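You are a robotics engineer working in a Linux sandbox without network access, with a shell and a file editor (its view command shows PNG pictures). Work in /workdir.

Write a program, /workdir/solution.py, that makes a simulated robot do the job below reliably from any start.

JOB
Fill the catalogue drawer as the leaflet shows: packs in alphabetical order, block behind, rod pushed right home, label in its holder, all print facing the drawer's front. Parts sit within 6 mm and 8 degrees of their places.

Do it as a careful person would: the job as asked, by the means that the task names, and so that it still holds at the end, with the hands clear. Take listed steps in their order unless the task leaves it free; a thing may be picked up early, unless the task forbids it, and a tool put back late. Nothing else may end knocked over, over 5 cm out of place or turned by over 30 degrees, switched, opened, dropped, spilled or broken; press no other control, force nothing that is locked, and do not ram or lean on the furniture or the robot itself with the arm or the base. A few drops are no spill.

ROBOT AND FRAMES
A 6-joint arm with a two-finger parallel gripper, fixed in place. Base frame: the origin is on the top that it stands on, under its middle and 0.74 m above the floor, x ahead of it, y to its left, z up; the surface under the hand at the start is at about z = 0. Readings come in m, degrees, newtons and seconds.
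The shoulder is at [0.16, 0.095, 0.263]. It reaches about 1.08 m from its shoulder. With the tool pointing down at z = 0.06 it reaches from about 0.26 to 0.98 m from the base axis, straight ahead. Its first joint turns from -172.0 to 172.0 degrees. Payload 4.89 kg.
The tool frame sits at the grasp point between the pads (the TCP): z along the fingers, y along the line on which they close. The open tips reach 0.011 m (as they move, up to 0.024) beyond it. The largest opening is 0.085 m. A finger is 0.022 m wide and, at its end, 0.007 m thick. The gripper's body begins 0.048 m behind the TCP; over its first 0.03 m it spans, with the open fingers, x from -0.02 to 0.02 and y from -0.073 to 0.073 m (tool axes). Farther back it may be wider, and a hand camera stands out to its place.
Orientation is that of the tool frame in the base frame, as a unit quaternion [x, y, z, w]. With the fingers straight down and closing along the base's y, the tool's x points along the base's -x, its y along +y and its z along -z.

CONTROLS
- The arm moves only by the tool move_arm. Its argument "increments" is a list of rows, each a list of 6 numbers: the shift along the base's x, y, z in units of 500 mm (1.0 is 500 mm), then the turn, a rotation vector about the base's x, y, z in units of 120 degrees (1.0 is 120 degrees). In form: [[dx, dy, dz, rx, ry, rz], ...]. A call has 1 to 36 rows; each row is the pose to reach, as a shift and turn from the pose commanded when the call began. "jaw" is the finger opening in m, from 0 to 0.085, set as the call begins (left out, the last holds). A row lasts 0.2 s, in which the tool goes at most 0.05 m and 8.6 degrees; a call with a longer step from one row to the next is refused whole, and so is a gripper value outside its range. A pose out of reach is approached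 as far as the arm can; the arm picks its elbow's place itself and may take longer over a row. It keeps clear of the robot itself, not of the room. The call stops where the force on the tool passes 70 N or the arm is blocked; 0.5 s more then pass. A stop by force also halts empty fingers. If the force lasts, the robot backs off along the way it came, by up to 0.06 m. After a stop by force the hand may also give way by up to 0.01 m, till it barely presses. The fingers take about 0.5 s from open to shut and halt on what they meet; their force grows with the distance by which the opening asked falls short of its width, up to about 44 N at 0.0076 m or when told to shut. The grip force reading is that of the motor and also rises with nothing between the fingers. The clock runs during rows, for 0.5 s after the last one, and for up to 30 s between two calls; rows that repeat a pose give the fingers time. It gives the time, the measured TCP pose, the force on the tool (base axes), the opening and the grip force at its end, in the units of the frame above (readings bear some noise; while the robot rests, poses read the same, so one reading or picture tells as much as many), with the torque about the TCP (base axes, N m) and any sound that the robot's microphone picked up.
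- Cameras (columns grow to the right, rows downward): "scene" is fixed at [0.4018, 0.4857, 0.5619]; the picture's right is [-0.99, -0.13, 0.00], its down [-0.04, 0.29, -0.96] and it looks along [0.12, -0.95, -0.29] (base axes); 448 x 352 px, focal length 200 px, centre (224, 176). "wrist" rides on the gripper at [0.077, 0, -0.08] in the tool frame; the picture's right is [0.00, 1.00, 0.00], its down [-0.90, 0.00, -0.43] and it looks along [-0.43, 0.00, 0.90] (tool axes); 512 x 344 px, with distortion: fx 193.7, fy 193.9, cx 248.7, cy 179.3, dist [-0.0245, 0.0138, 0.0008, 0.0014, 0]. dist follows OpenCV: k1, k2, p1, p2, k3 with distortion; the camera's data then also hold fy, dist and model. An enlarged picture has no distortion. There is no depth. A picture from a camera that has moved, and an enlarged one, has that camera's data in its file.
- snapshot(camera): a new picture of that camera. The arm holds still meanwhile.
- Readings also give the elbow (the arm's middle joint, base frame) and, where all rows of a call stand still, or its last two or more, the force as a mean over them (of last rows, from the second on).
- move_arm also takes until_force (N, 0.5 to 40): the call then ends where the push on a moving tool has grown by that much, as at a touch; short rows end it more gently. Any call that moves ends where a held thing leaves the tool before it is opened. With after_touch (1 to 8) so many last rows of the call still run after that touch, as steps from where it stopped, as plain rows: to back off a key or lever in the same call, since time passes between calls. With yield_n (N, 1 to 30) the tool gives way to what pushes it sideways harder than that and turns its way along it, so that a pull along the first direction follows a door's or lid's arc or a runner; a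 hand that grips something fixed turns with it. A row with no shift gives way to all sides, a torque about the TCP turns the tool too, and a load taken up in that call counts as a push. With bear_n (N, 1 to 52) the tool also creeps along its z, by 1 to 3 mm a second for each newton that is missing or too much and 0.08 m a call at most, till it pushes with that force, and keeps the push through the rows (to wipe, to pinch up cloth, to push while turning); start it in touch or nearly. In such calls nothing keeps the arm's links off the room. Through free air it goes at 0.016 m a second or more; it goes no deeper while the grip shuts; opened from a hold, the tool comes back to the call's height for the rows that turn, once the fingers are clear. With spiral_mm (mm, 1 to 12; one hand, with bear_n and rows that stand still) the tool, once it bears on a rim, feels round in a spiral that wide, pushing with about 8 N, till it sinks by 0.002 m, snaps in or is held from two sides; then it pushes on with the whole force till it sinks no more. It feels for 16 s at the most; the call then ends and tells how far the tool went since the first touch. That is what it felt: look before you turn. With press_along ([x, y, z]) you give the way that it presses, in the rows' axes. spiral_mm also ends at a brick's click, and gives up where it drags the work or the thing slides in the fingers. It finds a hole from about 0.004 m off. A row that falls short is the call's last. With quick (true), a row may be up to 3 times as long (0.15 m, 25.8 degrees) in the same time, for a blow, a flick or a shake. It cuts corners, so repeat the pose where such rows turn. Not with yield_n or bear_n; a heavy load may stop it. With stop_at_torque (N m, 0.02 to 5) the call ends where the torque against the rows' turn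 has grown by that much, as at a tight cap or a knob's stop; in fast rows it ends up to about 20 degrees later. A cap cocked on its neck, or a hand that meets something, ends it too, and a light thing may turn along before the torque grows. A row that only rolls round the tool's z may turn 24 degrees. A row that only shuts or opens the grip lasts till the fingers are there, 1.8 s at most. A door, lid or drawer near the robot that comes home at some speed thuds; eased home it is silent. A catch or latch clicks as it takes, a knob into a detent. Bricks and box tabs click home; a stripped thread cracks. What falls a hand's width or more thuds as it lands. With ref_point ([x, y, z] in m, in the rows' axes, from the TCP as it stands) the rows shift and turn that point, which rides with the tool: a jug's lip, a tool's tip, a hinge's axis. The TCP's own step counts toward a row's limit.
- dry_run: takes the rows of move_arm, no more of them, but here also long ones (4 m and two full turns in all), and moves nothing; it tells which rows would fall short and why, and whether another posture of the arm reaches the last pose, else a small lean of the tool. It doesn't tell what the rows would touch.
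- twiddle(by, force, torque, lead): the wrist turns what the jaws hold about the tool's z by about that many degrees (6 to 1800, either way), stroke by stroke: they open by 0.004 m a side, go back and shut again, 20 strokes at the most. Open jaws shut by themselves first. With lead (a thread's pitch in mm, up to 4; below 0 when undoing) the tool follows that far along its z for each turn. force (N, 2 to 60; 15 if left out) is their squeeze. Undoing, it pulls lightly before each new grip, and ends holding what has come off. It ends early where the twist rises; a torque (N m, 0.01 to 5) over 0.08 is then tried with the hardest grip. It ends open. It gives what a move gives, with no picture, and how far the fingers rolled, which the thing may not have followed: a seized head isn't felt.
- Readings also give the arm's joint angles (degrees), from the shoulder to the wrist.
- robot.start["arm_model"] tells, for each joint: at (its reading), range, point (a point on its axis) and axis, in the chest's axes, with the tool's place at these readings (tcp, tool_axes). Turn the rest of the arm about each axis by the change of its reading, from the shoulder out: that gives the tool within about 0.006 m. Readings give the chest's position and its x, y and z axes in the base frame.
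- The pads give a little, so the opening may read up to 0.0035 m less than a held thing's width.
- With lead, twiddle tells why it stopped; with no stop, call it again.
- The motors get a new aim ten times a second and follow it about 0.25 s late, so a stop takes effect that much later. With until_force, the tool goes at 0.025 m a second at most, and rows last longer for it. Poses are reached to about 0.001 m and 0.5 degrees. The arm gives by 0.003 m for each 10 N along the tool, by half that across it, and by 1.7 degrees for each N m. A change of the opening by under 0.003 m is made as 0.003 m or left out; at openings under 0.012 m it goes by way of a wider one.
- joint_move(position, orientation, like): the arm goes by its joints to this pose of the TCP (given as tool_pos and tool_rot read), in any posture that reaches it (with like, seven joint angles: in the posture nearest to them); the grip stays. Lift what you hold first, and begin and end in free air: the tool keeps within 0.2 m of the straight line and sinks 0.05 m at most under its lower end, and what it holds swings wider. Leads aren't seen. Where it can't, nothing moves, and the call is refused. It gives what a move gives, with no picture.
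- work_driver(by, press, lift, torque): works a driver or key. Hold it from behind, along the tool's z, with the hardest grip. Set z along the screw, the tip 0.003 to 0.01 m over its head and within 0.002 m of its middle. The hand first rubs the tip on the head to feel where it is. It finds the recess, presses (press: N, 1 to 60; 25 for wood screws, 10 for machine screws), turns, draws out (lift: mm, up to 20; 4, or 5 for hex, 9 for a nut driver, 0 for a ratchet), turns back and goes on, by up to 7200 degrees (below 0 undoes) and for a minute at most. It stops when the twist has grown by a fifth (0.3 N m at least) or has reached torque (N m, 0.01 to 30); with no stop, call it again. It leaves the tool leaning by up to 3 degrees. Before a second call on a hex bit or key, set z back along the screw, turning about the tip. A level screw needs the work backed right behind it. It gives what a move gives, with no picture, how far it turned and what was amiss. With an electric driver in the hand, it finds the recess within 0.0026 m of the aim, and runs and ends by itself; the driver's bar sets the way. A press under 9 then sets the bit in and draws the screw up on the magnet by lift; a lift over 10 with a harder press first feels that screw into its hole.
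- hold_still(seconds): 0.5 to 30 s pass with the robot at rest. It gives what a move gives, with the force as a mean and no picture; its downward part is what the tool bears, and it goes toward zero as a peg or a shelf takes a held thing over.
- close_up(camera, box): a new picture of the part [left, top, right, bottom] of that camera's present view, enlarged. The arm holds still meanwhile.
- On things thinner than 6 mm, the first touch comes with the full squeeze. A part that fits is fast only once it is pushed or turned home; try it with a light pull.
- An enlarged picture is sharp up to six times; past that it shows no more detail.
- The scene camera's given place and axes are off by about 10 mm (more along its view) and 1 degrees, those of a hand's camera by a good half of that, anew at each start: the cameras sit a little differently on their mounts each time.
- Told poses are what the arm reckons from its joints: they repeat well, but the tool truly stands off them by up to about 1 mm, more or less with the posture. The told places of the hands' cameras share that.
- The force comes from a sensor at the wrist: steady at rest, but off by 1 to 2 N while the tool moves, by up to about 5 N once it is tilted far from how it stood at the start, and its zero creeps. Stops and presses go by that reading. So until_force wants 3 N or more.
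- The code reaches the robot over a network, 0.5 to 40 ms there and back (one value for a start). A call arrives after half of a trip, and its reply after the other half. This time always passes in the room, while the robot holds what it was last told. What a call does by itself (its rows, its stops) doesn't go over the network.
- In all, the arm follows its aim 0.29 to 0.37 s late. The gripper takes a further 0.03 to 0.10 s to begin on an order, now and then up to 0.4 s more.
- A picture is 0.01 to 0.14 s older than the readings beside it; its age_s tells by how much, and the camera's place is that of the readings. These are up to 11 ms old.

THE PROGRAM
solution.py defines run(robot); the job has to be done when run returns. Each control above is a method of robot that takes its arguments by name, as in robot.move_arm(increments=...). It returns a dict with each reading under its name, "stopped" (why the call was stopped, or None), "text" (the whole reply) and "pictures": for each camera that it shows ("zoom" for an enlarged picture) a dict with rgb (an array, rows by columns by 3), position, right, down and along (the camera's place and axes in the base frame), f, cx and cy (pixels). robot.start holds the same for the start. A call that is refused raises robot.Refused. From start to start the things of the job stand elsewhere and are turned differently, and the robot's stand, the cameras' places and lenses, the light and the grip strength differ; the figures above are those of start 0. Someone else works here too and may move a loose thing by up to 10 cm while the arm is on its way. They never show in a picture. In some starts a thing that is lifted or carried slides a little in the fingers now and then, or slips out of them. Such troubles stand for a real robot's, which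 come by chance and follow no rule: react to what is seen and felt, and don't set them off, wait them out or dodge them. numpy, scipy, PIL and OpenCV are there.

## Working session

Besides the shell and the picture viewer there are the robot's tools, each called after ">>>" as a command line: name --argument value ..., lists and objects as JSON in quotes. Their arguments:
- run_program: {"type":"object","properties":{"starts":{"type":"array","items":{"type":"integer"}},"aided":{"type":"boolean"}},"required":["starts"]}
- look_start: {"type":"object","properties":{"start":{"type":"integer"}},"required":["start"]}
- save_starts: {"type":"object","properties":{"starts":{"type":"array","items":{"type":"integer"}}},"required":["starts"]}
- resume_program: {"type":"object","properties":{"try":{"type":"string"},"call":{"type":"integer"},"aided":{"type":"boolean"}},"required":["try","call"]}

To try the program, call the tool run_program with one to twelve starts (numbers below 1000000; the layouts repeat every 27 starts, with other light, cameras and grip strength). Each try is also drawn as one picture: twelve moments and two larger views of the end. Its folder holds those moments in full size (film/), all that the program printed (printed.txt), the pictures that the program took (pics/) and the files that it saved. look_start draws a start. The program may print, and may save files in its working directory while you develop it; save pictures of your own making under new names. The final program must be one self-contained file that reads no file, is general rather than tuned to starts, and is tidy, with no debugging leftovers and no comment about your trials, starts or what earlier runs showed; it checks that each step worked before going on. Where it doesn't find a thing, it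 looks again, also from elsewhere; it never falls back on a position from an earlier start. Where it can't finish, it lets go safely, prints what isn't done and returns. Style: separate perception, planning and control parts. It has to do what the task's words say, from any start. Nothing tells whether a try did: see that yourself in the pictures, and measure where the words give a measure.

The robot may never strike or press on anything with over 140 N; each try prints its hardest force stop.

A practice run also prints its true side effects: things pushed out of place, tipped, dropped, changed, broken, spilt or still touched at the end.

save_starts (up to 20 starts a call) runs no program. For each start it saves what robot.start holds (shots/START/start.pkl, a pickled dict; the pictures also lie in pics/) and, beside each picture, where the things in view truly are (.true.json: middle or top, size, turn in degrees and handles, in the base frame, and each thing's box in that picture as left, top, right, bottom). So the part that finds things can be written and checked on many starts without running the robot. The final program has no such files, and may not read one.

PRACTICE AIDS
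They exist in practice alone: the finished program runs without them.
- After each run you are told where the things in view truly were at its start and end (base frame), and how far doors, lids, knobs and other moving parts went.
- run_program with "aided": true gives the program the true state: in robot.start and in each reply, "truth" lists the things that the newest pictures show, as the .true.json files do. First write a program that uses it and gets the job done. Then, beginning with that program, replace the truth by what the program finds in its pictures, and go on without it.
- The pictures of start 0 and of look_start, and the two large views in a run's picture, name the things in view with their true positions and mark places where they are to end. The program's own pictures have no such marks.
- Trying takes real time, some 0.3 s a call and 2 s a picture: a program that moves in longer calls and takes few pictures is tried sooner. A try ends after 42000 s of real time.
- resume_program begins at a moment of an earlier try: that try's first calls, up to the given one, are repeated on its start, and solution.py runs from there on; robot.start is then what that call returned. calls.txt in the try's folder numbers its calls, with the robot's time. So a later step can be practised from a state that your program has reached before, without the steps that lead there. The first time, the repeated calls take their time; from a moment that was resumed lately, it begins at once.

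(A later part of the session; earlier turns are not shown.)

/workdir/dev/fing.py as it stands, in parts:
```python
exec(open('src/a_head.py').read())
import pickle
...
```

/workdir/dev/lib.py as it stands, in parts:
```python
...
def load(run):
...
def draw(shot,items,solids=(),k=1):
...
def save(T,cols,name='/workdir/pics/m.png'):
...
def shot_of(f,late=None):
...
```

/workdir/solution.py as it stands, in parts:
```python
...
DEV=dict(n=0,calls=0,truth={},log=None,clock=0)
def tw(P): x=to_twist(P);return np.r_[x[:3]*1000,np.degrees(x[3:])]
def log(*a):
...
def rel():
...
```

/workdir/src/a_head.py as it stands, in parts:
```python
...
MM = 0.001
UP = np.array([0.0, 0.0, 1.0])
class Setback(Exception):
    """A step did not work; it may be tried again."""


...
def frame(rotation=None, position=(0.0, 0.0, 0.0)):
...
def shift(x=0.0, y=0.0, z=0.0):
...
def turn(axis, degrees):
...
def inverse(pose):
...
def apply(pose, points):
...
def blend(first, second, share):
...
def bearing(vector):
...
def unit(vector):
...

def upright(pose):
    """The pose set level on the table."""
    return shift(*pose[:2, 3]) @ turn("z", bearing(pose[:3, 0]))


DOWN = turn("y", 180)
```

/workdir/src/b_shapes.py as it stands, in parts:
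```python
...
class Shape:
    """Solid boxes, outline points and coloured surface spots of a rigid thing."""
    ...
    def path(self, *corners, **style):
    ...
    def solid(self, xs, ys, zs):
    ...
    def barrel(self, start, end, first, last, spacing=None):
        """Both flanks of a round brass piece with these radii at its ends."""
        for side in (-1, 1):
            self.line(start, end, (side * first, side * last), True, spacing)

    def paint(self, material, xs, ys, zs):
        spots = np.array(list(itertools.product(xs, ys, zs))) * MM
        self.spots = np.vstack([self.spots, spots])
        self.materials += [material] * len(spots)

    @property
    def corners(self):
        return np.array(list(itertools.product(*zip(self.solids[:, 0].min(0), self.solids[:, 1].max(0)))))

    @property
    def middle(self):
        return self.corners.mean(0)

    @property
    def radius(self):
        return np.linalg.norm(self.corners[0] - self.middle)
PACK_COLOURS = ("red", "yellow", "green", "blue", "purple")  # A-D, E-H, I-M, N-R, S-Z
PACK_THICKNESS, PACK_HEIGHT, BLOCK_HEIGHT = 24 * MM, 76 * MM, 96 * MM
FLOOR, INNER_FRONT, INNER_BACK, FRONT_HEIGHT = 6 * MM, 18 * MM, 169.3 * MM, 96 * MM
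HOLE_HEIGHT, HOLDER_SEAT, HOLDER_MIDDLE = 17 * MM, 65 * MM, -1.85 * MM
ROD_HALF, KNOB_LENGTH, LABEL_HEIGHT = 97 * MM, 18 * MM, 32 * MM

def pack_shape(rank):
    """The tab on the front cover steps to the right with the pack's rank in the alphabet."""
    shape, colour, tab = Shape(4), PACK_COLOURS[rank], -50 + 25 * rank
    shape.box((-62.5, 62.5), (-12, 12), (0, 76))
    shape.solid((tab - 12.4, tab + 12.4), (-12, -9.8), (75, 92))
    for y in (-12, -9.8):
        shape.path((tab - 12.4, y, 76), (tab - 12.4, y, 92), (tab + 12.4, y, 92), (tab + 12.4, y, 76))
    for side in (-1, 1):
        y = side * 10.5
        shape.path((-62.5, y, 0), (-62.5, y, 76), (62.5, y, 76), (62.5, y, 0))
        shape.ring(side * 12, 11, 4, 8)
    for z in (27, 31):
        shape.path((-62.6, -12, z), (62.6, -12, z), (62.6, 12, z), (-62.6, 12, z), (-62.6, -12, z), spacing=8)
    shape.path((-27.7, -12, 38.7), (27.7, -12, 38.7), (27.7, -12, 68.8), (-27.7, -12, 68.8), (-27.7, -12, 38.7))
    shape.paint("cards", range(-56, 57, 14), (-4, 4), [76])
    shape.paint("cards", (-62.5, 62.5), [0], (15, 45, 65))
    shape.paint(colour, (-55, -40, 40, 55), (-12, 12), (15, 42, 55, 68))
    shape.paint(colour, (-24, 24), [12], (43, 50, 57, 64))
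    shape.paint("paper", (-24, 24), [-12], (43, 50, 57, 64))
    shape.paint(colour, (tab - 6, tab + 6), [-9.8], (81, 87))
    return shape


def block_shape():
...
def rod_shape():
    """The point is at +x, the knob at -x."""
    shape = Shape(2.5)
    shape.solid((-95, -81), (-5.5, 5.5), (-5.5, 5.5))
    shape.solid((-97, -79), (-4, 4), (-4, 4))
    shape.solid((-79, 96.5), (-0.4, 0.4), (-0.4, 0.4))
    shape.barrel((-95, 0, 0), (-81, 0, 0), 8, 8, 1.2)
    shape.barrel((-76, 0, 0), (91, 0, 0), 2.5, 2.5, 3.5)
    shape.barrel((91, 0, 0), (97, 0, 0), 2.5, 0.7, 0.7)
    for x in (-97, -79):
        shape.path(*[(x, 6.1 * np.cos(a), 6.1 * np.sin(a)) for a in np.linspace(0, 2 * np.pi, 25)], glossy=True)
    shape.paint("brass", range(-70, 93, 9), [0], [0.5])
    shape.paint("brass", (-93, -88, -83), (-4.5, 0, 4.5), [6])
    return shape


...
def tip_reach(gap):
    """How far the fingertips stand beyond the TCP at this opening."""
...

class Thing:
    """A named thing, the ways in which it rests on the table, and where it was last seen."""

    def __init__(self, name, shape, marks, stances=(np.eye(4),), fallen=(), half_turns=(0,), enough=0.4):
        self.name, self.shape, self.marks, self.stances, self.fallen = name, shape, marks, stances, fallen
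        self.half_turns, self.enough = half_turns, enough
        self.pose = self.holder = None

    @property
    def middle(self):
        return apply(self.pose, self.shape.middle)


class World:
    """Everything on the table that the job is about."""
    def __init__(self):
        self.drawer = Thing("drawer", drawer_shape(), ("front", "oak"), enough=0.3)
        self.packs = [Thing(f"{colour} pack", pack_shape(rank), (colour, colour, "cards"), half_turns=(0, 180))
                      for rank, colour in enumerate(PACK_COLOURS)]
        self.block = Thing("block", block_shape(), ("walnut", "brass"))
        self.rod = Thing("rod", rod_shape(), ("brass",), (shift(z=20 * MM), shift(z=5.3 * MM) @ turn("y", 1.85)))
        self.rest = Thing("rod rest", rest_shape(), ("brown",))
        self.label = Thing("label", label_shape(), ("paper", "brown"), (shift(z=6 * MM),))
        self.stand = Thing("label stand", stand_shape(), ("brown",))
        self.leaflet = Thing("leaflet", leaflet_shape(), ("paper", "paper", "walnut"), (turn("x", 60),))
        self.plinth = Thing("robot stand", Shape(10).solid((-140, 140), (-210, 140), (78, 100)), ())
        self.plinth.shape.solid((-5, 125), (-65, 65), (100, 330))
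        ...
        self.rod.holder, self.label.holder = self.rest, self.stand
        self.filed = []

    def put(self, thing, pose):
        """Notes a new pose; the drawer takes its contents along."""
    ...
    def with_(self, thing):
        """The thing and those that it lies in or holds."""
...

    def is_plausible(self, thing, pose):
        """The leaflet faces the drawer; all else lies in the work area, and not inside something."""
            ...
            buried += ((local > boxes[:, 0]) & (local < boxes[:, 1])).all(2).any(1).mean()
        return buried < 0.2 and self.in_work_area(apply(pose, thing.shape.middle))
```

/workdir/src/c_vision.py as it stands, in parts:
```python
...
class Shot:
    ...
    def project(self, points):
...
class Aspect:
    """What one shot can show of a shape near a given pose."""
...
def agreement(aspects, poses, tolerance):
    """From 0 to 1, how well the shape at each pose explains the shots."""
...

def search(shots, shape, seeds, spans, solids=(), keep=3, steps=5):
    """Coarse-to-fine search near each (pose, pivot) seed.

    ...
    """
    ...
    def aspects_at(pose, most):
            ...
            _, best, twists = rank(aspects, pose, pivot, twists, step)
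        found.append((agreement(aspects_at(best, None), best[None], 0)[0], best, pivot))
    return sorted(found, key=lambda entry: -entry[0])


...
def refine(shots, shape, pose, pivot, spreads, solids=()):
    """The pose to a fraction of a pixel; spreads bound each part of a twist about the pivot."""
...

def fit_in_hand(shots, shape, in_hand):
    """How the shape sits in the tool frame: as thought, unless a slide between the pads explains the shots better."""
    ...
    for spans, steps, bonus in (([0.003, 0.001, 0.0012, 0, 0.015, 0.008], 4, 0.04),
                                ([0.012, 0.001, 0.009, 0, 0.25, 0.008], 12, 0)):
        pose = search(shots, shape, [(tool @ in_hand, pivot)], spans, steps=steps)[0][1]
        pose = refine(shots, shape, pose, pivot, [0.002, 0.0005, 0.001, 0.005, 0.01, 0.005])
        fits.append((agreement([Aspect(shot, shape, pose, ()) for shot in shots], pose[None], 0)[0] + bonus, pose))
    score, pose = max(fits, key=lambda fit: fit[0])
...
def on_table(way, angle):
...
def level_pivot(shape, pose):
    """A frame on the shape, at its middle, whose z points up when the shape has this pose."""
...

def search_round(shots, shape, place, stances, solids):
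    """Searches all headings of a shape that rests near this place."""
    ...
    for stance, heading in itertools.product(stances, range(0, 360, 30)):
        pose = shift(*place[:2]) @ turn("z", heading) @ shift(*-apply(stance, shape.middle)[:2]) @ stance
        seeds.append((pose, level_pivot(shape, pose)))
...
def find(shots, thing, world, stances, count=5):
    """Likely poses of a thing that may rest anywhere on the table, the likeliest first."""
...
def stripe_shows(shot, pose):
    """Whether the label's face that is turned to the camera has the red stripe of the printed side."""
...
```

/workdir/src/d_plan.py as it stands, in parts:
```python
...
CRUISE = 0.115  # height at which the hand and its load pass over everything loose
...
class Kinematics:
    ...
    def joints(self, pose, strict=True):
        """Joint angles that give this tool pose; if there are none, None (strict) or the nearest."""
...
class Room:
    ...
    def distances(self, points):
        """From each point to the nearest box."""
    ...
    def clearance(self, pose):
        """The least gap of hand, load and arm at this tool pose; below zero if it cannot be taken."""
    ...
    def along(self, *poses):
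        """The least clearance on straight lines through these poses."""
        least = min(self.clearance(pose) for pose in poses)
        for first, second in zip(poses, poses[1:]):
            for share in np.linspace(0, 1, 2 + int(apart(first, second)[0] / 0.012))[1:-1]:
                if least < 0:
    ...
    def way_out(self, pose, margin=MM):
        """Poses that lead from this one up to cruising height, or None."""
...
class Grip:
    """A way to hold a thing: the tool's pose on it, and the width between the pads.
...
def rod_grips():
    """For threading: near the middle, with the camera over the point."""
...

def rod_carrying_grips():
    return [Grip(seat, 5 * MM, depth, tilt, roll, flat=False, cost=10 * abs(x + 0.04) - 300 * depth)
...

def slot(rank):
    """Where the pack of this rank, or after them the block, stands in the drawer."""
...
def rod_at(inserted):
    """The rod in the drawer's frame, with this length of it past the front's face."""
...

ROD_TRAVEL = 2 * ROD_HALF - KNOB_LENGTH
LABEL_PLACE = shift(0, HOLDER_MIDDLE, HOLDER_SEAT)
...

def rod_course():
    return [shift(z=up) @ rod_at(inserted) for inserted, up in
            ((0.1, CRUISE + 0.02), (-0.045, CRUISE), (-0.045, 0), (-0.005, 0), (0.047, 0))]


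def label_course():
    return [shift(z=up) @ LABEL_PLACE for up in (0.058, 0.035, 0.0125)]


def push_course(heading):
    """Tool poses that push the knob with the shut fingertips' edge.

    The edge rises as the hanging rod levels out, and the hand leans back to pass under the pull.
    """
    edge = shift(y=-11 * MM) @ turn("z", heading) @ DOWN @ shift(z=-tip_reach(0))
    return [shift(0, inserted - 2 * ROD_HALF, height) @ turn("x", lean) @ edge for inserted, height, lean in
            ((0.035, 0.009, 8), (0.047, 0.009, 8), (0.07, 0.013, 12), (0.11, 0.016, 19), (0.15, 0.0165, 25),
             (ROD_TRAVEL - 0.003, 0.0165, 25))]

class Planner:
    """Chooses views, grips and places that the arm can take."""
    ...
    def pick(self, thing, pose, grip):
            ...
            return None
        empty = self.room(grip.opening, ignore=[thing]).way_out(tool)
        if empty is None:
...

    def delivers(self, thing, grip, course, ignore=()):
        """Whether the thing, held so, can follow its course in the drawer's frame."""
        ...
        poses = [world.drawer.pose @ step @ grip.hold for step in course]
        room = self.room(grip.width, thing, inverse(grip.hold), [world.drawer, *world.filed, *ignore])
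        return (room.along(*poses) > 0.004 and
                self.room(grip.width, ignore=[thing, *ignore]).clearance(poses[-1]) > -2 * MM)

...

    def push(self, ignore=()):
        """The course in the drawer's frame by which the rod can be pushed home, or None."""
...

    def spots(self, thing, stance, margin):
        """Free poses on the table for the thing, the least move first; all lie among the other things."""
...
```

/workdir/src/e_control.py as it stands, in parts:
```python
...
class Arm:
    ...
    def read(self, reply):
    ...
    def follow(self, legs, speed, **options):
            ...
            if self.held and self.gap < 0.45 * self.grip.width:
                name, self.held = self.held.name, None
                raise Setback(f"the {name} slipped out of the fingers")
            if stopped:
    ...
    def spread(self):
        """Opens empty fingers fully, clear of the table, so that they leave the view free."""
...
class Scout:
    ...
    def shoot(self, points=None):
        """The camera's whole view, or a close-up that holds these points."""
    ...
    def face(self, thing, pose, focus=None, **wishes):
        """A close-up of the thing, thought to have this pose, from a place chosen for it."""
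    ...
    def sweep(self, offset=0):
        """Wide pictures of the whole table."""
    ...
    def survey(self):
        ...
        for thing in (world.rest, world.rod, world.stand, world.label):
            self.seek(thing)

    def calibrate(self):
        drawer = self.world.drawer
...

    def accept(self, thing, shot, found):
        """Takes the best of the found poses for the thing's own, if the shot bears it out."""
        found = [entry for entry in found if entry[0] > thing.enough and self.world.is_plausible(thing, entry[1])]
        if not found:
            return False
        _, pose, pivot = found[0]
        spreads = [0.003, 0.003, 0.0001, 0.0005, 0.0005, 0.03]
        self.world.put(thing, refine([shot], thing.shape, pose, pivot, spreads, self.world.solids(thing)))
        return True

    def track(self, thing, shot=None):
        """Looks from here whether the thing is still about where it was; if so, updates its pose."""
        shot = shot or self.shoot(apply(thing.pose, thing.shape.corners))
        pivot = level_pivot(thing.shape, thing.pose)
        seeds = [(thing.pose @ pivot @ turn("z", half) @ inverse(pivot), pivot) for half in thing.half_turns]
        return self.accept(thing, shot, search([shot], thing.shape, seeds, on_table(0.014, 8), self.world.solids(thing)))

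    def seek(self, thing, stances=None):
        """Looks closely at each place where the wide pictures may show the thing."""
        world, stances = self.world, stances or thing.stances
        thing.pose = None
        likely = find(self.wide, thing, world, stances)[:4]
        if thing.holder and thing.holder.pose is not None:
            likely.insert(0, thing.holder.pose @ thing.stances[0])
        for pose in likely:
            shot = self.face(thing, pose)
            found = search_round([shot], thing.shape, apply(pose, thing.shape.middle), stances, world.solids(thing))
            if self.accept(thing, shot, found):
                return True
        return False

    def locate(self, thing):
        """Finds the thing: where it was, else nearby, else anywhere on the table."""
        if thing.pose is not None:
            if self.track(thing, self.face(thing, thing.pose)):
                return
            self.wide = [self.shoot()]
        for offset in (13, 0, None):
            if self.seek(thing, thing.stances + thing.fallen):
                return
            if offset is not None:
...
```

>>> resume_program --try "018_start21" --call 234 --aided true

```text
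start 21: the program ran to its end; ended at 519 s after 30 calls; force stops 0; side effects: none; picture: runs/019_start21/film.png
truly, at the start (base frame, m): oak catalogue drawer middle [0.559, -0.244, 0.048], turned -32.0 degrees; red card pack middle [0.232, -0.483, 0.046], turned -168.0 degrees; yellow card pack middle [0.863, -0.209, 0.046], turned -154.0 degrees; green card pack middle [0.789, -0.383, 0.046], turned 176.0 degrees; blue card pack middle [0.737, -0.131, 0.046], turned -58.0 degrees; purple card pack middle [0.929, -0.386, 0.046], turned 154.0 degrees; follower block middle [0.801, -0.297, 0.048], turned 178.0 degrees; brass card rod middle [0.236, -0.271, 0.005], turned -115.0 degrees; drawer label middle [0.157, -0.4, 0.022], turned -177.0 degrees
truly, at the end (base frame, m): oak catalogue drawer middle [0.559, -0.243, 0.048], turned -32.0 degrees; red card pack middle [0.538, -0.282, 0.052], turned -31.0 degrees; yellow card pack middle [0.548, -0.26, 0.052], turned -31.0 degrees; green card pack middle [0.561, -0.24, 0.052], turned -31.0 degrees; blue card pack middle [0.574, -0.219, 0.052], turned -31.0 degrees; purple card pack middle [0.587, -0.199, 0.052], turned -31.0 degrees; follower block middle [0.599, -0.178, 0.054], turned -31.0 degrees; brass card rod middle [0.558, -0.245, 0.017], turned -31.0 degrees; drawer label middle [0.157, -0.4, 0.022], turned -177.0 degrees; catalogue leaflet middle [0.586, -0.585, 0.133], turned -172.0 degrees; rod rest middle [0.25, -0.18, 0.012], turned 180.0 degrees
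```

```bash
cd /workdir && cut -c1-250 runs/019_start21/log.txt | sed 's/the force on the tool changed.*got//'
```

```text
[2 480] accept drawer [0.35] [ 559.95 -243.92   48.27] -31.7 T[ 559. -243.   48.] y-32.0 t0
[3 480] in_drawer rod 0.39 [ 0.1  -0.64  0.01  0.    0.   -0.  ] T[ 560. -243.   17.] y-31.0 t1 T[ 559. -243.   48.] y-32.0 t0
[5 485] accept drawer [0.51] [ 560.05 -243.52   48.33] -31.8 T[ 559. -243.   48.] y-32.0 t0
[6 485] in_drawer red pack 0.77 [ 1.45  5.67 -2.29  0.   -0.    0.24] T[ 539. -279.   52.] y-31.0 t0 T[ 559. -243.   48.] y-32.0 t0
[8 487] accept drawer [0.55] [ 559.83 -243.41   48.32] -31.8 T[ 559. -243.   48.] y-32.0 t0
[9 487] in_drawer block 0.71 [-0.85  2.37 -0.12 -0.    0.    0.03] T[ 601. -175.   54.] y-32.0 t0 T[ 559. -243.   48.] y-32.0 t0
[9 487] red[ 2.1 36.6 52. ] yel[ 0.3 60.2 52. ] gre[ 0.2 84.9 52. ] blu[  0.1 109.6  52. ] pur[  1.1 132.6  52. ] blo[ -0.4 157.6  54. ] rod[ 0.8 78.2 17. ] lab[-257.7 -268.5   22. ]
[13 495] grip 0.0179 [-0.25 -0.16  0.5 ]
[14 496] 1 False [-0.34  2.26  0.5 ] [-0.38 -0.77  0.1  -0.32 -0.21 -0.21]
[15 498] 2 False [-0.46  3.01  0.3 ] [-0.56 -1.24  0.1  -0.43 -0.18 -0.32]
[16 499] 3 False [-0.12  3.22  0.5 ] [-0.08 -2.36  0.3  -0.43 -0.18 -0.32]
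[17 500] 4 False [-0.66  3.71  0.2 ] [-0.69 -3.16  0.3  -0.43 -0.18 -0.32]
[18 501] 5 False [ 1.03  3.46 -0.  ] [-0.26 -4.37  0.1  -0.57 -0.26 -0.35]
[23 512] accept drawer [0.35] [ 559.72 -243.88   48.17] -31.7 T[ 559. -243.   48.] y-32.0 t0
[24 512] in_drawer rod 0.36 [-3.48  0.25  0.01  0.    0.   -0.  ] T[ 558. -245.   17.] y-31.0 t5 T[ 559. -243.   48.] y-32.0 t0
[26 516] accept drawer [0.55] [ 559.87 -243.6    48.27] -31.8 T[ 559. -243.   48.] y-32.0 t0
[27 516] in_drawer red pack 0.67 [   2.35    2.85    1.55    0.      0.   -179.76] T[ 538. -282.   52.] y-31.0 t0 T[ 559. -243.   48.] y-32.0 t0
[29 519] accept drawer [0.51] [ 559.79 -243.6    48.16] -31.8 T[ 559. -243.   48.] y-32.0 t0
[30 519] in_drawer block 0.76 [-0.99 -0.87  0.25 -0.   -0.    0.23] T[ 599. -178.   54.] y-31.0 t0 T[ 559. -243.   48.] y-32.0 t0
[30 519] red[ 2.9 33.5 52. ] yel[-0.3 57.5 52. ] gre[ 0.1 81.3 52. ] blu[  0. 106.  52.] pur[  0.4 129.9  52. ] blo[ -0.5 154.   54. ] rod[ 0.2 75.5 17. ] lab[-257.7 -268.5   22. ]
```

View /workdir/runs/019_start21/film.png

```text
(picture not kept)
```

```bash
cd /workdir && cat > /tmp/a.py <<'E'
exec(open('/workdir/dev/lib.py').read())
T=[]
for run in ('016','017'):
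  for ns in ((9,10),):
    S=[shot_of(f'runs/{run}_start21/s{n:03d}.pkl')[0] for n in ns];th=World().rod;H=S[0].d['in_hand']
    for s,z,xs in ((S[0],.5,(85,105)),(S[1],6.1,(-85,-70)),(S[1],8,(-105,-75))):
        x=np.arange(*xs,.1);p=s.project(apply(s.tool@H,np.c_[x,0*x,z+0*x]*MM)).astype('f4')
        pr=cv2.remap(s.rgb,p[None],None,cv2.INTER_CUBIC)[0];g=np.linalg.norm(pr[4:]-pr[:-4],axis=1)
        print(run,z,[(round(x[i+2],1),int(g[i])) for i in range(1,len(g)-1) if g[i]>=g[i-1] and g[i]>g[i+1] and g[i]>14])
    T+=[draw(s,[(th.shape,s.tool@H)],k=2)[:,330:700] for s in S]
s,W=shot_of('runs/017_start21/s003.pkl');P=pickle.load(open('runs/017_start21/s003.pkl','rb'));print([t for t in P['truth'] if 'rod' in t['name']][0])
save(T[:2],4)
E
python /tmp/a.py | sed 's/np.float64//g'
```

```text
016 0.5 [((90.6), 20), ((91.1), 16), ((91.6), 15), ((94.4), 41), ((94.6), 43), ((95.2), 83), ((95.6), 31), ((96.5), 33), ((96.9), 119), ((97.4), 66), ((98.4), 152), ((98.8), 161), ((99.6), 119), ((100.2), 38), ((100.4), 14), ((100.8), 24), ((101.1), 25), ((101.5), 19), ((101.7), 31), ((102.2), 17), ((102.5), 32), ((102.9), 15), ((103.1), 26), ((103.6), 18), ((104.0), 22), ((104.4), 14)]
016 6.1 [((-84.2), 28), ((-79.2), 18)]
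016 8 [((-99.1), 158), ((-95.8), 153), ((-81.3), 28), ((-76.3), 19)]
017 0.5 [((90.4), 18), ((90.8), 20), ((93.5), 23), ((94.1), 38), ((94.6), 56), ((95.1), 94), ((95.4), 29), ((96.4), 35), ((96.8), 158), ((97.4), 79), ((98.3), 152), ((98.7), 153), ((99.5), 129), ((100.0), 28), ((100.6), 31), ((101.0), 35), ((101.6), 36), ((102.0), 16), ((102.4), 26), ((103.0), 20), ((103.4), 19), ((103.8), 23), ((104.3), 14), ((104.6), 31)]
017 6.1 [((-80.4), 20), ((-75.3), 21)]
017 8 [((-99.2), 152), ((-97.1), 158), ((-82.6), 27), ((-77.6), 20)]
{'name': 'brass card rod', 'centre': [0.236, -0.271, 0.005], 'size': [0.016, 0.193, 0.016], 'yaw': -115.0, 'tilt': 2, 'foot_top_z': [-0.006, 0.016]}
```

View /workdir/pics/m.png

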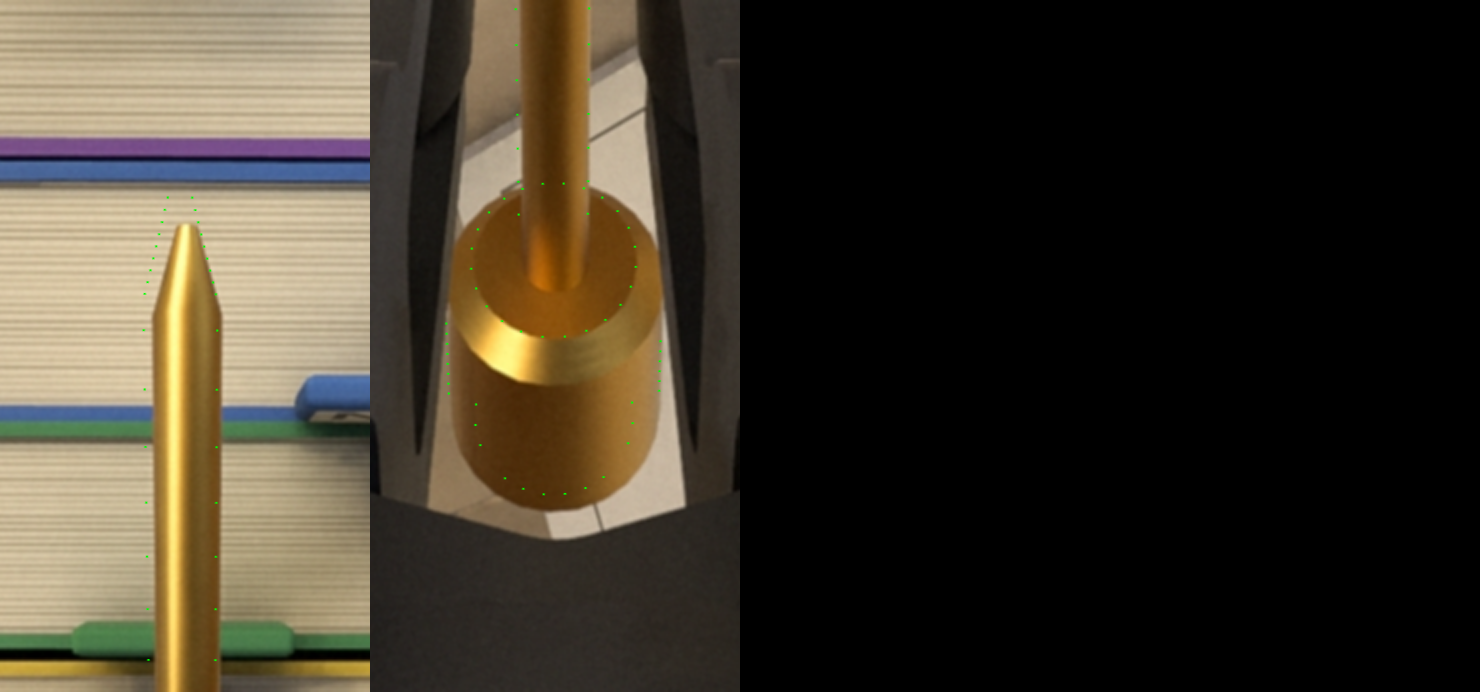

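```bash
cd /workdir && cp -r src /tmp/src_bak1 && python - <<'E'
def sub(f,*pairs):
    s=open(f).read()
    for a,b in pairs:
        if isinstance(a,tuple):
            i=s.index(a[0]);j=s.index(a[1],i) if a[1] else len(s);s=s[:i]+b+s[j:]
        else:
            assert s.count(a)==1,(f,a,s.count(a));s=s.replace(a,b)
    open(f,'w').write(s)
open('dev/ed.py','w').write('''def sub(f,*pairs):
    f='/workdir/'+f;s=open(f).read()
    for a,b in pairs:
        if isinstance(a,tuple):
            i=s.index(a[0]);j=s.index(a[1],i) if a[1] else len(s);s=s[:i]+b+s[j:]
        else:
            assert s.count(a)==1,(f,a,s.count(a));s=s.replace(a,b)
    open(f,'w').write(s)
''')
sub('src/a_head.py',('''    """A step did not work; it may be tried again."""
''','''    """A step did not work; it may be tried again once the things in doubt have been found anew."""

    def __init__(self, reason, *in_doubt):
        super().__init__(reason)
        self.in_doubt = in_doubt
'''),('def upright(pose):','''def about(pivot, move):
    """The move, carried out in the pivot's frame."""
    return pivot @ move @ inverse(pivot)


def upright(pose):'''))
sub('src/b_shapes.py',
(('    shape.solid((-95, -81), (-5.5','    shape.paint("brass", range(-70'),'''    for wide, high in ((5.5, 5.5), (7.3, 3), (3, 7.3)):
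        shape.solid((-95, -81), (-wide, wide), (-high, high))
    shape.solid((-97, -79), (-4, 4), (-4, 4))
    shape.solid((-79, 96.5), (-0.4, 0.4), (-0.4, 0.4))
    shape.barrel((-95, 0, 0), (-81, 0, 0), 8, 8, 1.2)
    shape.barrel((-76, 0, 0), (90, 0, 0), 2.5, 2.5, 3.5)
    shape.barrel((90, 0, 0), (96, 0, 0), 2.5, 0.7, 0.7)
    for x, radius in ((-97, 6), (-95, 8), (-81, 8), (-79, 6)):
        shape.path(*[(x, radius * np.cos(a), radius * np.sin(a)) for a in np.linspace(0, 2 * np.pi, 21)], glossy=True)
'''),
('''def pack_shape(rank):
    """The tab on the front cover steps to the right with the pack's rank in the alphabet."""
    shape, colour, tab = Shape(4), PACK_COLOURS[rank], -50 + 25 * rank
''','''def tab_place(rank):
    """The tab on the front cover steps to the right with the pack's rank in the alphabet."""
    return (25 * rank - 50) * MM


def pack_shape(rank):
    shape, colour, tab = Shape(4), PACK_COLOURS[rank], tab_place(rank) / MM
'''),
(('class Thing:','    @property\n    def middle(self):\n        return apply(self.pose'),'''FLAT = (shift(z=12 * MM) @ turn("x", 90), shift(z=12 * MM) @ turn("x", -90))
ON_END = (shift(z=62.5 * MM) @ turn("y", 90), shift(z=62.5 * MM) @ turn("y", -90))
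HALF_TURNS = tuple(about(shift(z=PACK_HEIGHT / 2), turn(axis, 180)) for axis in "xyz")


class Thing:
    """A named thing, and where it was last seen.

    stances and fallen are the ways in which it rests on the table;
    lookalikes are the turns that leave most of its outline as it is.
    """

    def __init__(self, name, shape, marks, stances=(np.eye(4),), fallen=(), lookalikes=(), enough=0.4):
        self.name, self.shape, self.marks, self.stances, self.fallen = name, shape, marks, stances, fallen
        self.lookalikes, self.enough = lookalikes, enough
        self.pose = self.holder = None

'''),
('(colour, colour, "cards"), half_turns=(0, 180))\n                      for rank, colour in enumerate(PACK_COLOURS)]','(colour, colour, "cards"), fallen=FLAT + ON_END,\n                            lookalikes=HALF_TURNS) for rank, colour in enumerate(PACK_COLOURS)]'),
('block_shape(), ("walnut", "brass"))','block_shape(), ("walnut", "brass"), fallen=(FLAT[0], ON_END[0]))'),
('''self.rod = Thing("rod", rod_shape(), ("brass",), (shift(z=20 * MM), shift(z=5.3 * MM) @ turn("y", 1.85)))''','''self.rod = Thing("rod", rod_shape(), ("brass",), (shift(z=20 * MM), shift(z=5.3 * MM) @ turn("y", 1.85)),
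                         enough=0.33)'''),
('    def is_plausible(','''    def ground(self, place):
        """The height of what a thing at this place rests on."""
        if self.drawer.pose is None:
            return 0
        x, y, _ = apply(inverse(self.drawer.pose), place)
        return FLOOR if abs(x) < 65 * MM and INNER_FRONT < y < INNER_BACK else 0

    def is_plausible('''),
('return buried < 0.2 and self','return buried < 0.2 and points[:, 2].min() > -6 * MM and self'))
sub('src/c_vision.py',
('def search_round(shots, shape, place, stances, solids):','def search_round(shots, shape, place, stances, solids, ground=0):'),
('pose = shift(*place[:2]) @ turn("z", heading)','pose = shift(*place[:2], ground) @ turn("z", heading)'),
('def fit_in_hand(shots, shape, in_hand):','def fit_in_hand(shots, shape, in_hand, slide):'),
('([0.012, 0.001, 0.009, 0, 0.25, 0.008], 12, 0)','([slide[0], 0.001, slide[1], 0, slide[2], 0.008], 12, 0)'),
('fits.append((agreement([Aspect(shot, shape, pose, ()) for shot in shots], pose[None], 0)[0] + bonus, pose))','fits.append((likeness(shots, shape, pose) + bonus, pose))'),
('def search(shots','''def likeness(shots, shape, pose, solids=()):
    return agreement([Aspect(shot, shape, pose, solids) for shot in shots], pose[None], 0)[0]


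def search(shots'''),
('found.append((agreement(aspects_at(best, None), best[None], 0)[0], best, pivot))','found.append((likeness(shots, shape, best, solids), best, pivot))'))
sub('src/d_plan.py',
(('def rod_carrying_grips','def slot('),'''def knob_grips():
    """The hand leans back, so that the camera clears the drawer."""
    return [Grip(*sides(-0.09, 0, [heading]), 16 * MM, 2 * MM, tilt) for heading, tilt in ((180, 15), (0, -10))]


def drawer_grips():
    """On the front's top, beside the label and across from the first tab."""
    return [Grip(shift(y=INNER_FRONT / 2) @ seat, INNER_FRONT, (11 - abs(tilt) / 5) * MM, tilt, spare=0.012)
            for seat in sides(0.05, FRONT_HEIGHT) for tilt in (0, 15, -15)]


def shifting_grips(world, thing, pose):
    """Grips for carrying a thing that lies awkwardly, and the stances in which they can leave it.

    A grip at a slant turns the thing by a quarter: a flat pack onto its end, and from there upright.
    """
    if thing is world.rod:
        return [Grip(seat, 5 * MM, depth - abs(tilt) * 0.17 * MM, tilt, roll, flat=False, cost=20 * abs(x + 0.03))
                for x in (-0.06, -0.03, 0, 0.03, 0.06) for seat in sides(x, 0) for depth in (3 * MM, 1.5 * MM)
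                for tilt in (0, 15, -15, 30, -30, 45, -45) for roll in (0, 12, -12, 24, -24)], thing.stances[1:]
    slants = (45, -45, 35, -35, 55, -55)
    if thing is world.block:
        return [Grip(seat, width, MM, tilt) for headings, width in (((0, 180), 18 * MM), ((90, 270), 32 * MM))
                for seat in sides(0, 0.078, headings) for tilt in slants], thing.stances
    if thing not in world.packs:
        return [], ()
    if abs(pose[2, 1]) < 0.7:
        return [Grip(seat, PACK_THICKNESS, 12 * MM, tilt, roll) for x in (-0.025, 0.025, -0.05, 0.05)
                for seat in sides(x, PACK_HEIGHT) for tilt in slants for roll in (0, 8, -8)
                if x * tilt * seat[0, 0] > 0], thing.stances
    grips = [Grip(shift(x, 0, PACK_HEIGHT / 2) @ turn("x", -90 * np.sign(pose[2, 1])) @ seat, PACK_HEIGHT, MM, tilt,
                  cost=20 * abs(x)) for x in (0, -0.02, 0.02, -0.04, 0.04) for seat in sides(0, 0) for tilt in slants]
    tab = tab_place(world.packs.index(thing))
    return [grip for grip in grips if abs(grip.hold[0, 3] - tab) > 0.031], ON_END


'''),
(('def rod_course','def label_course'),'''def rod_course():
    """The rod is first held over the drawer, from where the camera sees both."""
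    return [shift(z=up) @ rod_at(inserted) for inserted, up in
            ((0.1, CRUISE + 0.02), (-0.035, CRUISE), (-0.035, 0), (-0.005, 0), (ROD_STARTED, 0))]


def knob_course():
    return [rod_at(ROD_STARTED), rod_at(ROD_THREADED)]


'''),
('ROD_TRAVEL = 2 * ROD_HALF - KNOB_LENGTH','ROD_STARTED, ROD_THREADED, ROD_HOME = 47 * MM, 152 * MM, 2 * ROD_HALF - KNOB_LENGTH'),
(('def push_course','class Planner'),'''def push_course(heading):
    """Tool poses that push the knob with the shut fingertips' edge; the hand leans back to pass under the pull."""
    edge = turn("x", 25) @ shift(y=-11 * MM) @ turn("z", heading) @ DOWN @ shift(z=-tip_reach(0))
    return [shift(0, inserted - 2 * ROD_HALF, HOLE_HEIGHT - 0.5 * MM) @ edge
            for inserted in (ROD_THREADED - 0.012, ROD_HOME + 4 * MM)]


'''),
('''        least = min(self.clearance(pose) for pose in poses)
        for first, second in zip(poses, poses[1:]):
''','''        least = min(self.clearance(pose) for pose in poses)
        for first, second in zip(poses, poses[1:]):
'''),
(('    def push(self','    def spots('),'''    def push(self):
        """Tool poses by which the rod can be pushed home, from cruising height on, or None."""
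        room = self.room(0, ignore=[self.world.rod])
        for heading in (-90, 90):
            poses = [self.world.drawer.pose @ step for step in push_course(heading)]
            way = room.along(*poses) > -2 * MM and room.way_out(poses[0])
            if way:
                return way[::-1] + poses
        return None

    def can_deliver(self, thing, grips, course):
        return any(self.delivers(thing, grip, course) for grip in plainest(grips))

    def can_thread(self):
        rod = self.world.rod
        return (self.can_deliver(rod, knob_grips(), knob_course()) and
                self.can_deliver(rod, rod_grips(), rod_course()) and bool(self.push()))

    def slide(self, spot):
        """A grip and the drawer's poses for sliding it over the table to this spot, or None."""
        drawer, group = self.world.drawer, self.world.with_(self.world.drawer)
        middle = frame(position=drawer.shape.middle)
        poses = [blend(drawer.pose @ middle, spot @ middle, share) @ inverse(middle) for share in np.linspace(0, 1, 16)]
        for grip in sorted(drawer_grips(), key=lambda grip: grip.cost):
            tools = [pose @ grip.hold for pose in poses]
            if self.room(grip.width, drawer, inverse(grip.hold), group).along(*tools) > 4 * MM:
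                rolls = [self.kinematics.joints(tool)[5] for tool in tools]
                if np.abs(np.diff(rolls)).max() < 90:
                    return grip, poses
        return None

    def handy_spot(self, is_handy):
        """The nearest spot to which the drawer can be slid and where this test holds."""
        drawer, now = self.world.drawer, self.world.drawer.pose
        for spot in self.spots(drawer, drawer.stances, 0.05):
            self.world.put(drawer, spot)
            handy = is_handy()
            self.world.put(drawer, now)
            if handy and self.slide(spot):
                return spot
        raise Setback("there is no room to work at the drawer", drawer)

'''),
(('    def spots(',None),'''    def spots(self, thing, stances, margin):
        """Free poses on the table for the thing, the least move first; all lie where things have been seen."""
        others = self.room(0, ignore=self.world.with_(thing) if thing is self.world.drawer else [thing])
        hull = cv2.convexHull(np.float32(self.world.table))
        centred = [shift(*-apply(stance, thing.shape.middle)[:2]) @ stance for stance in stances]
        outline = thing.shape.points[::1 + len(thing.shape.points) // 120]
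        middle, facing = thing.middle[:2], bearing(thing.pose[:3, 0])
        steps = itertools.product(np.arange(-12, 13) * 0.03, np.arange(-12, 13) * 0.03, range(-180, 180, 15))
        for x, y, angle in sorted(steps, key=lambda step: np.hypot(*step[:2]) + abs(step[2]) / 1000):
            place = middle + (x, y)
            for stance in centred if cv2.pointPolygonTest(hull, tuple(place), True) > -0.02 else ():
                spot = shift(*place) @ turn("z", facing + angle) @ stance
                if others.distances(apply(spot, outline)).min() > margin:
                    yield spot


def plainest(grips, count=4):
    return sorted(grips, key=lambda grip: grip.cost)[:count]
'''),
('def delivers(self, thing, grip, course, ignore=()):','def delivers(self, thing, grip, course):'),
('[world.drawer, *world.filed, *ignore])','world.with_(world.drawer))'),('ignore=[thing, *ignore]','ignore=[thing]'))
sub('src/b_shapes.py',('        self.filed = []\n','        self.filed, self.table = [], []\n'))
sub('src/e_control.py',
('''                name, self.held = self.held.name, None
                raise Setback(f"the {name} slipped out of the fingers")''','''                lost, self.held = self.held, None
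                lost.pose = None
                raise Setback(f"the {lost.name} slipped out of the fingers", lost)'''),
('''            self.seek(thing)

    def calibrate''','''            self.seek(thing, thing.stances)
        world.table = [thing.middle[:2] for thing in world.things if thing.pose is not None]

    def calibrate'''),
(('    def accept(',None),'''    def accept(self, thing, shot, found):
        """Takes the best of the found poses for the thing's own, if the shot bears it out."""
        solids, fits = self.world.solids(thing), []
        for _, pose, pivot in found[:3]:
            pose = refine([shot], thing.shape, pose, pivot, [0.003, 0.003, 0.0001, 0.0005, 0.0005, 0.03], solids)
            fits += [(likeness([shot], thing.shape, pose @ half, solids), pose @ half)
                     for half in (np.eye(4), *thing.lookalikes) if self.world.is_plausible(thing, pose @ half)]
        score, pose = max(fits, key=lambda fit: fit[0], default=(0, None))
        DEV['fits'] = fits  #DEV
        if score > thing.enough:
            self.world.put(thing, pose)
        return score > thing.enough

    def track(self, thing, shot=None):
        """Looks from here whether the thing is still about where it was; if so, updates its pose."""
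        shot = shot or self.shoot(apply(thing.pose, thing.shape.corners))
        seed = (thing.pose, level_pivot(thing.shape, thing.pose))
        return self.accept(thing, shot, search([shot], thing.shape, [seed], on_table(0.014, 8), self.world.solids(thing)))

    def confirm(self, thing, shot=None):
        if not self.track(thing, shot):
            raise Setback(f"the {thing.name} is not where it was", thing)

    def seek(self, thing, stances):
        """Looks closely at each place where the wide pictures may show the thing."""
        world = self.world
        likely = find(self.wide, thing, world, stances)[:4]
        if thing.holder and thing.holder.pose is not None:
            likely.insert(0, thing.holder.pose @ thing.stances[0])
        for pose in likely:
            shot, place = self.face(thing, pose), apply(pose, thing.shape.middle)
            ground = 0 if thing is world.drawer else world.ground(place)
            if self.accept(thing, shot, search_round([shot], thing.shape, place, stances, world.solids(thing), ground)):
                return True
        return False

    def locate(self, thing):
        """Finds the thing: where it was, else nearby, else anywhere on the table."""
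        if thing.pose is not None and self.track(thing, self.face(thing, thing.pose)):
            return
        self.arm.spread()
        self.wide = [self.shoot()]
        for offset in (13, 0, None):
            if self.seek(thing, thing.stances + thing.fallen):
                return
            if offset is not None:
                self.sweep(offset)
        raise Setback(f"the {thing.name} is not to be found", thing)

    def check_hand(self):
        """Measures how the held thing sits between the pads. Returns whether it was recognised there."""
        arm, thing = self.arm, self.arm.held
        points = apply(arm.in_hand, thing.shape.points)
        parts, slide = [points[:, 0] > -0.02], (0.012, 0.009, 0.25)
        if thing is self.world.rod:
            parts, slide = [side * thing.shape.points[:, 0] > 0.075 for side in (1, -1)], (0.012, 0.001, 0.15)
        if thing is self.world.label:
            slide = (0.002, 0.001, 0.01)
        shots = [self.shoot(apply(arm.pose, points[part])) for part in parts]
        score, in_hand = fit_in_hand(shots, thing.shape, arm.in_hand, slide)
        DEV['hand'] = score, shots, in_hand  #DEV
        if score > 0.25:
            arm.in_hand, thing.pose = in_hand, arm.pose @ in_hand
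        return score > 0.25

    def check_print(self):
        """Sets the label's pose so that its printed side is where it is seen."""
        label = self.world.label
        for side in (-1, 1):
            shot = self.face(label, label.pose, wanted=label.pose[:3, :3] @ (0, side * 0.55, 1), distance=0.25)
            self.confirm(label, shot)
            eye = unit(apply(inverse(label.pose), shot.eye[:3, 3]))
            if abs(eye[1]) > 0.12 and stripe_shows(shot, label.pose):
                label.pose = label.pose @ turn("z", 180 * (eye[1] > 0))
                return
        raise Setback("the label's print is not to be seen", label)

    def view_drawer(self, focus, wanted=UP):
        """Looks at this point of the drawer from the wanted side, both in the drawer's frame."""
        drawer = self.world.drawer
        self.confirm(drawer, self.face(drawer, drawer.pose, focus, wanted=drawer.pose[:3, :3] @ wanted))

    def measure(self, thing, place, spans, pivot=np.eye(4)):
        """From here: how the thing stands against its place in the drawer, or None if it is not near there."""
        expected, solids = self.world.drawer.pose @ place, self.world.solids(thing)
        shot = self.shoot(apply(expected, thing.shape.corners))
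        pose = search([shot], thing.shape, [(expected, pivot)], spans, solids, steps=8)[0][1]
        pose = refine([shot], thing.shape, pose, pivot, np.array(spans) / 3 + 1e-4, solids)
        log('measure', thing.name, round(likeness([shot], thing.shape, pose, solids), 2), tw(inverse(expected) @ pose), rel(thing.name)); draw(shot, [(thing.shape, pose)], 'in', solids)  #DEV
        if likeness([shot], thing.shape, pose, solids) < 0.7 * thing.enough:
            return None
        thing.pose = pose
        return inverse(expected) @ pose
'''))
E
cat > dev/build.sh <<'E'
#!/bin/bash
# build.sh [extra files]: no argument gives the clean program
cd /workdir
if [ $# = 0 ]; then cat src/[a-z]_*.py | grep -v '#DEV' > solution.py; else cat src/[a-z]_*.py "$@" > solution.py; fi
python -c "import ast;ast.parse(open('solution.py').read())"
E
```

```text
(no output)
```

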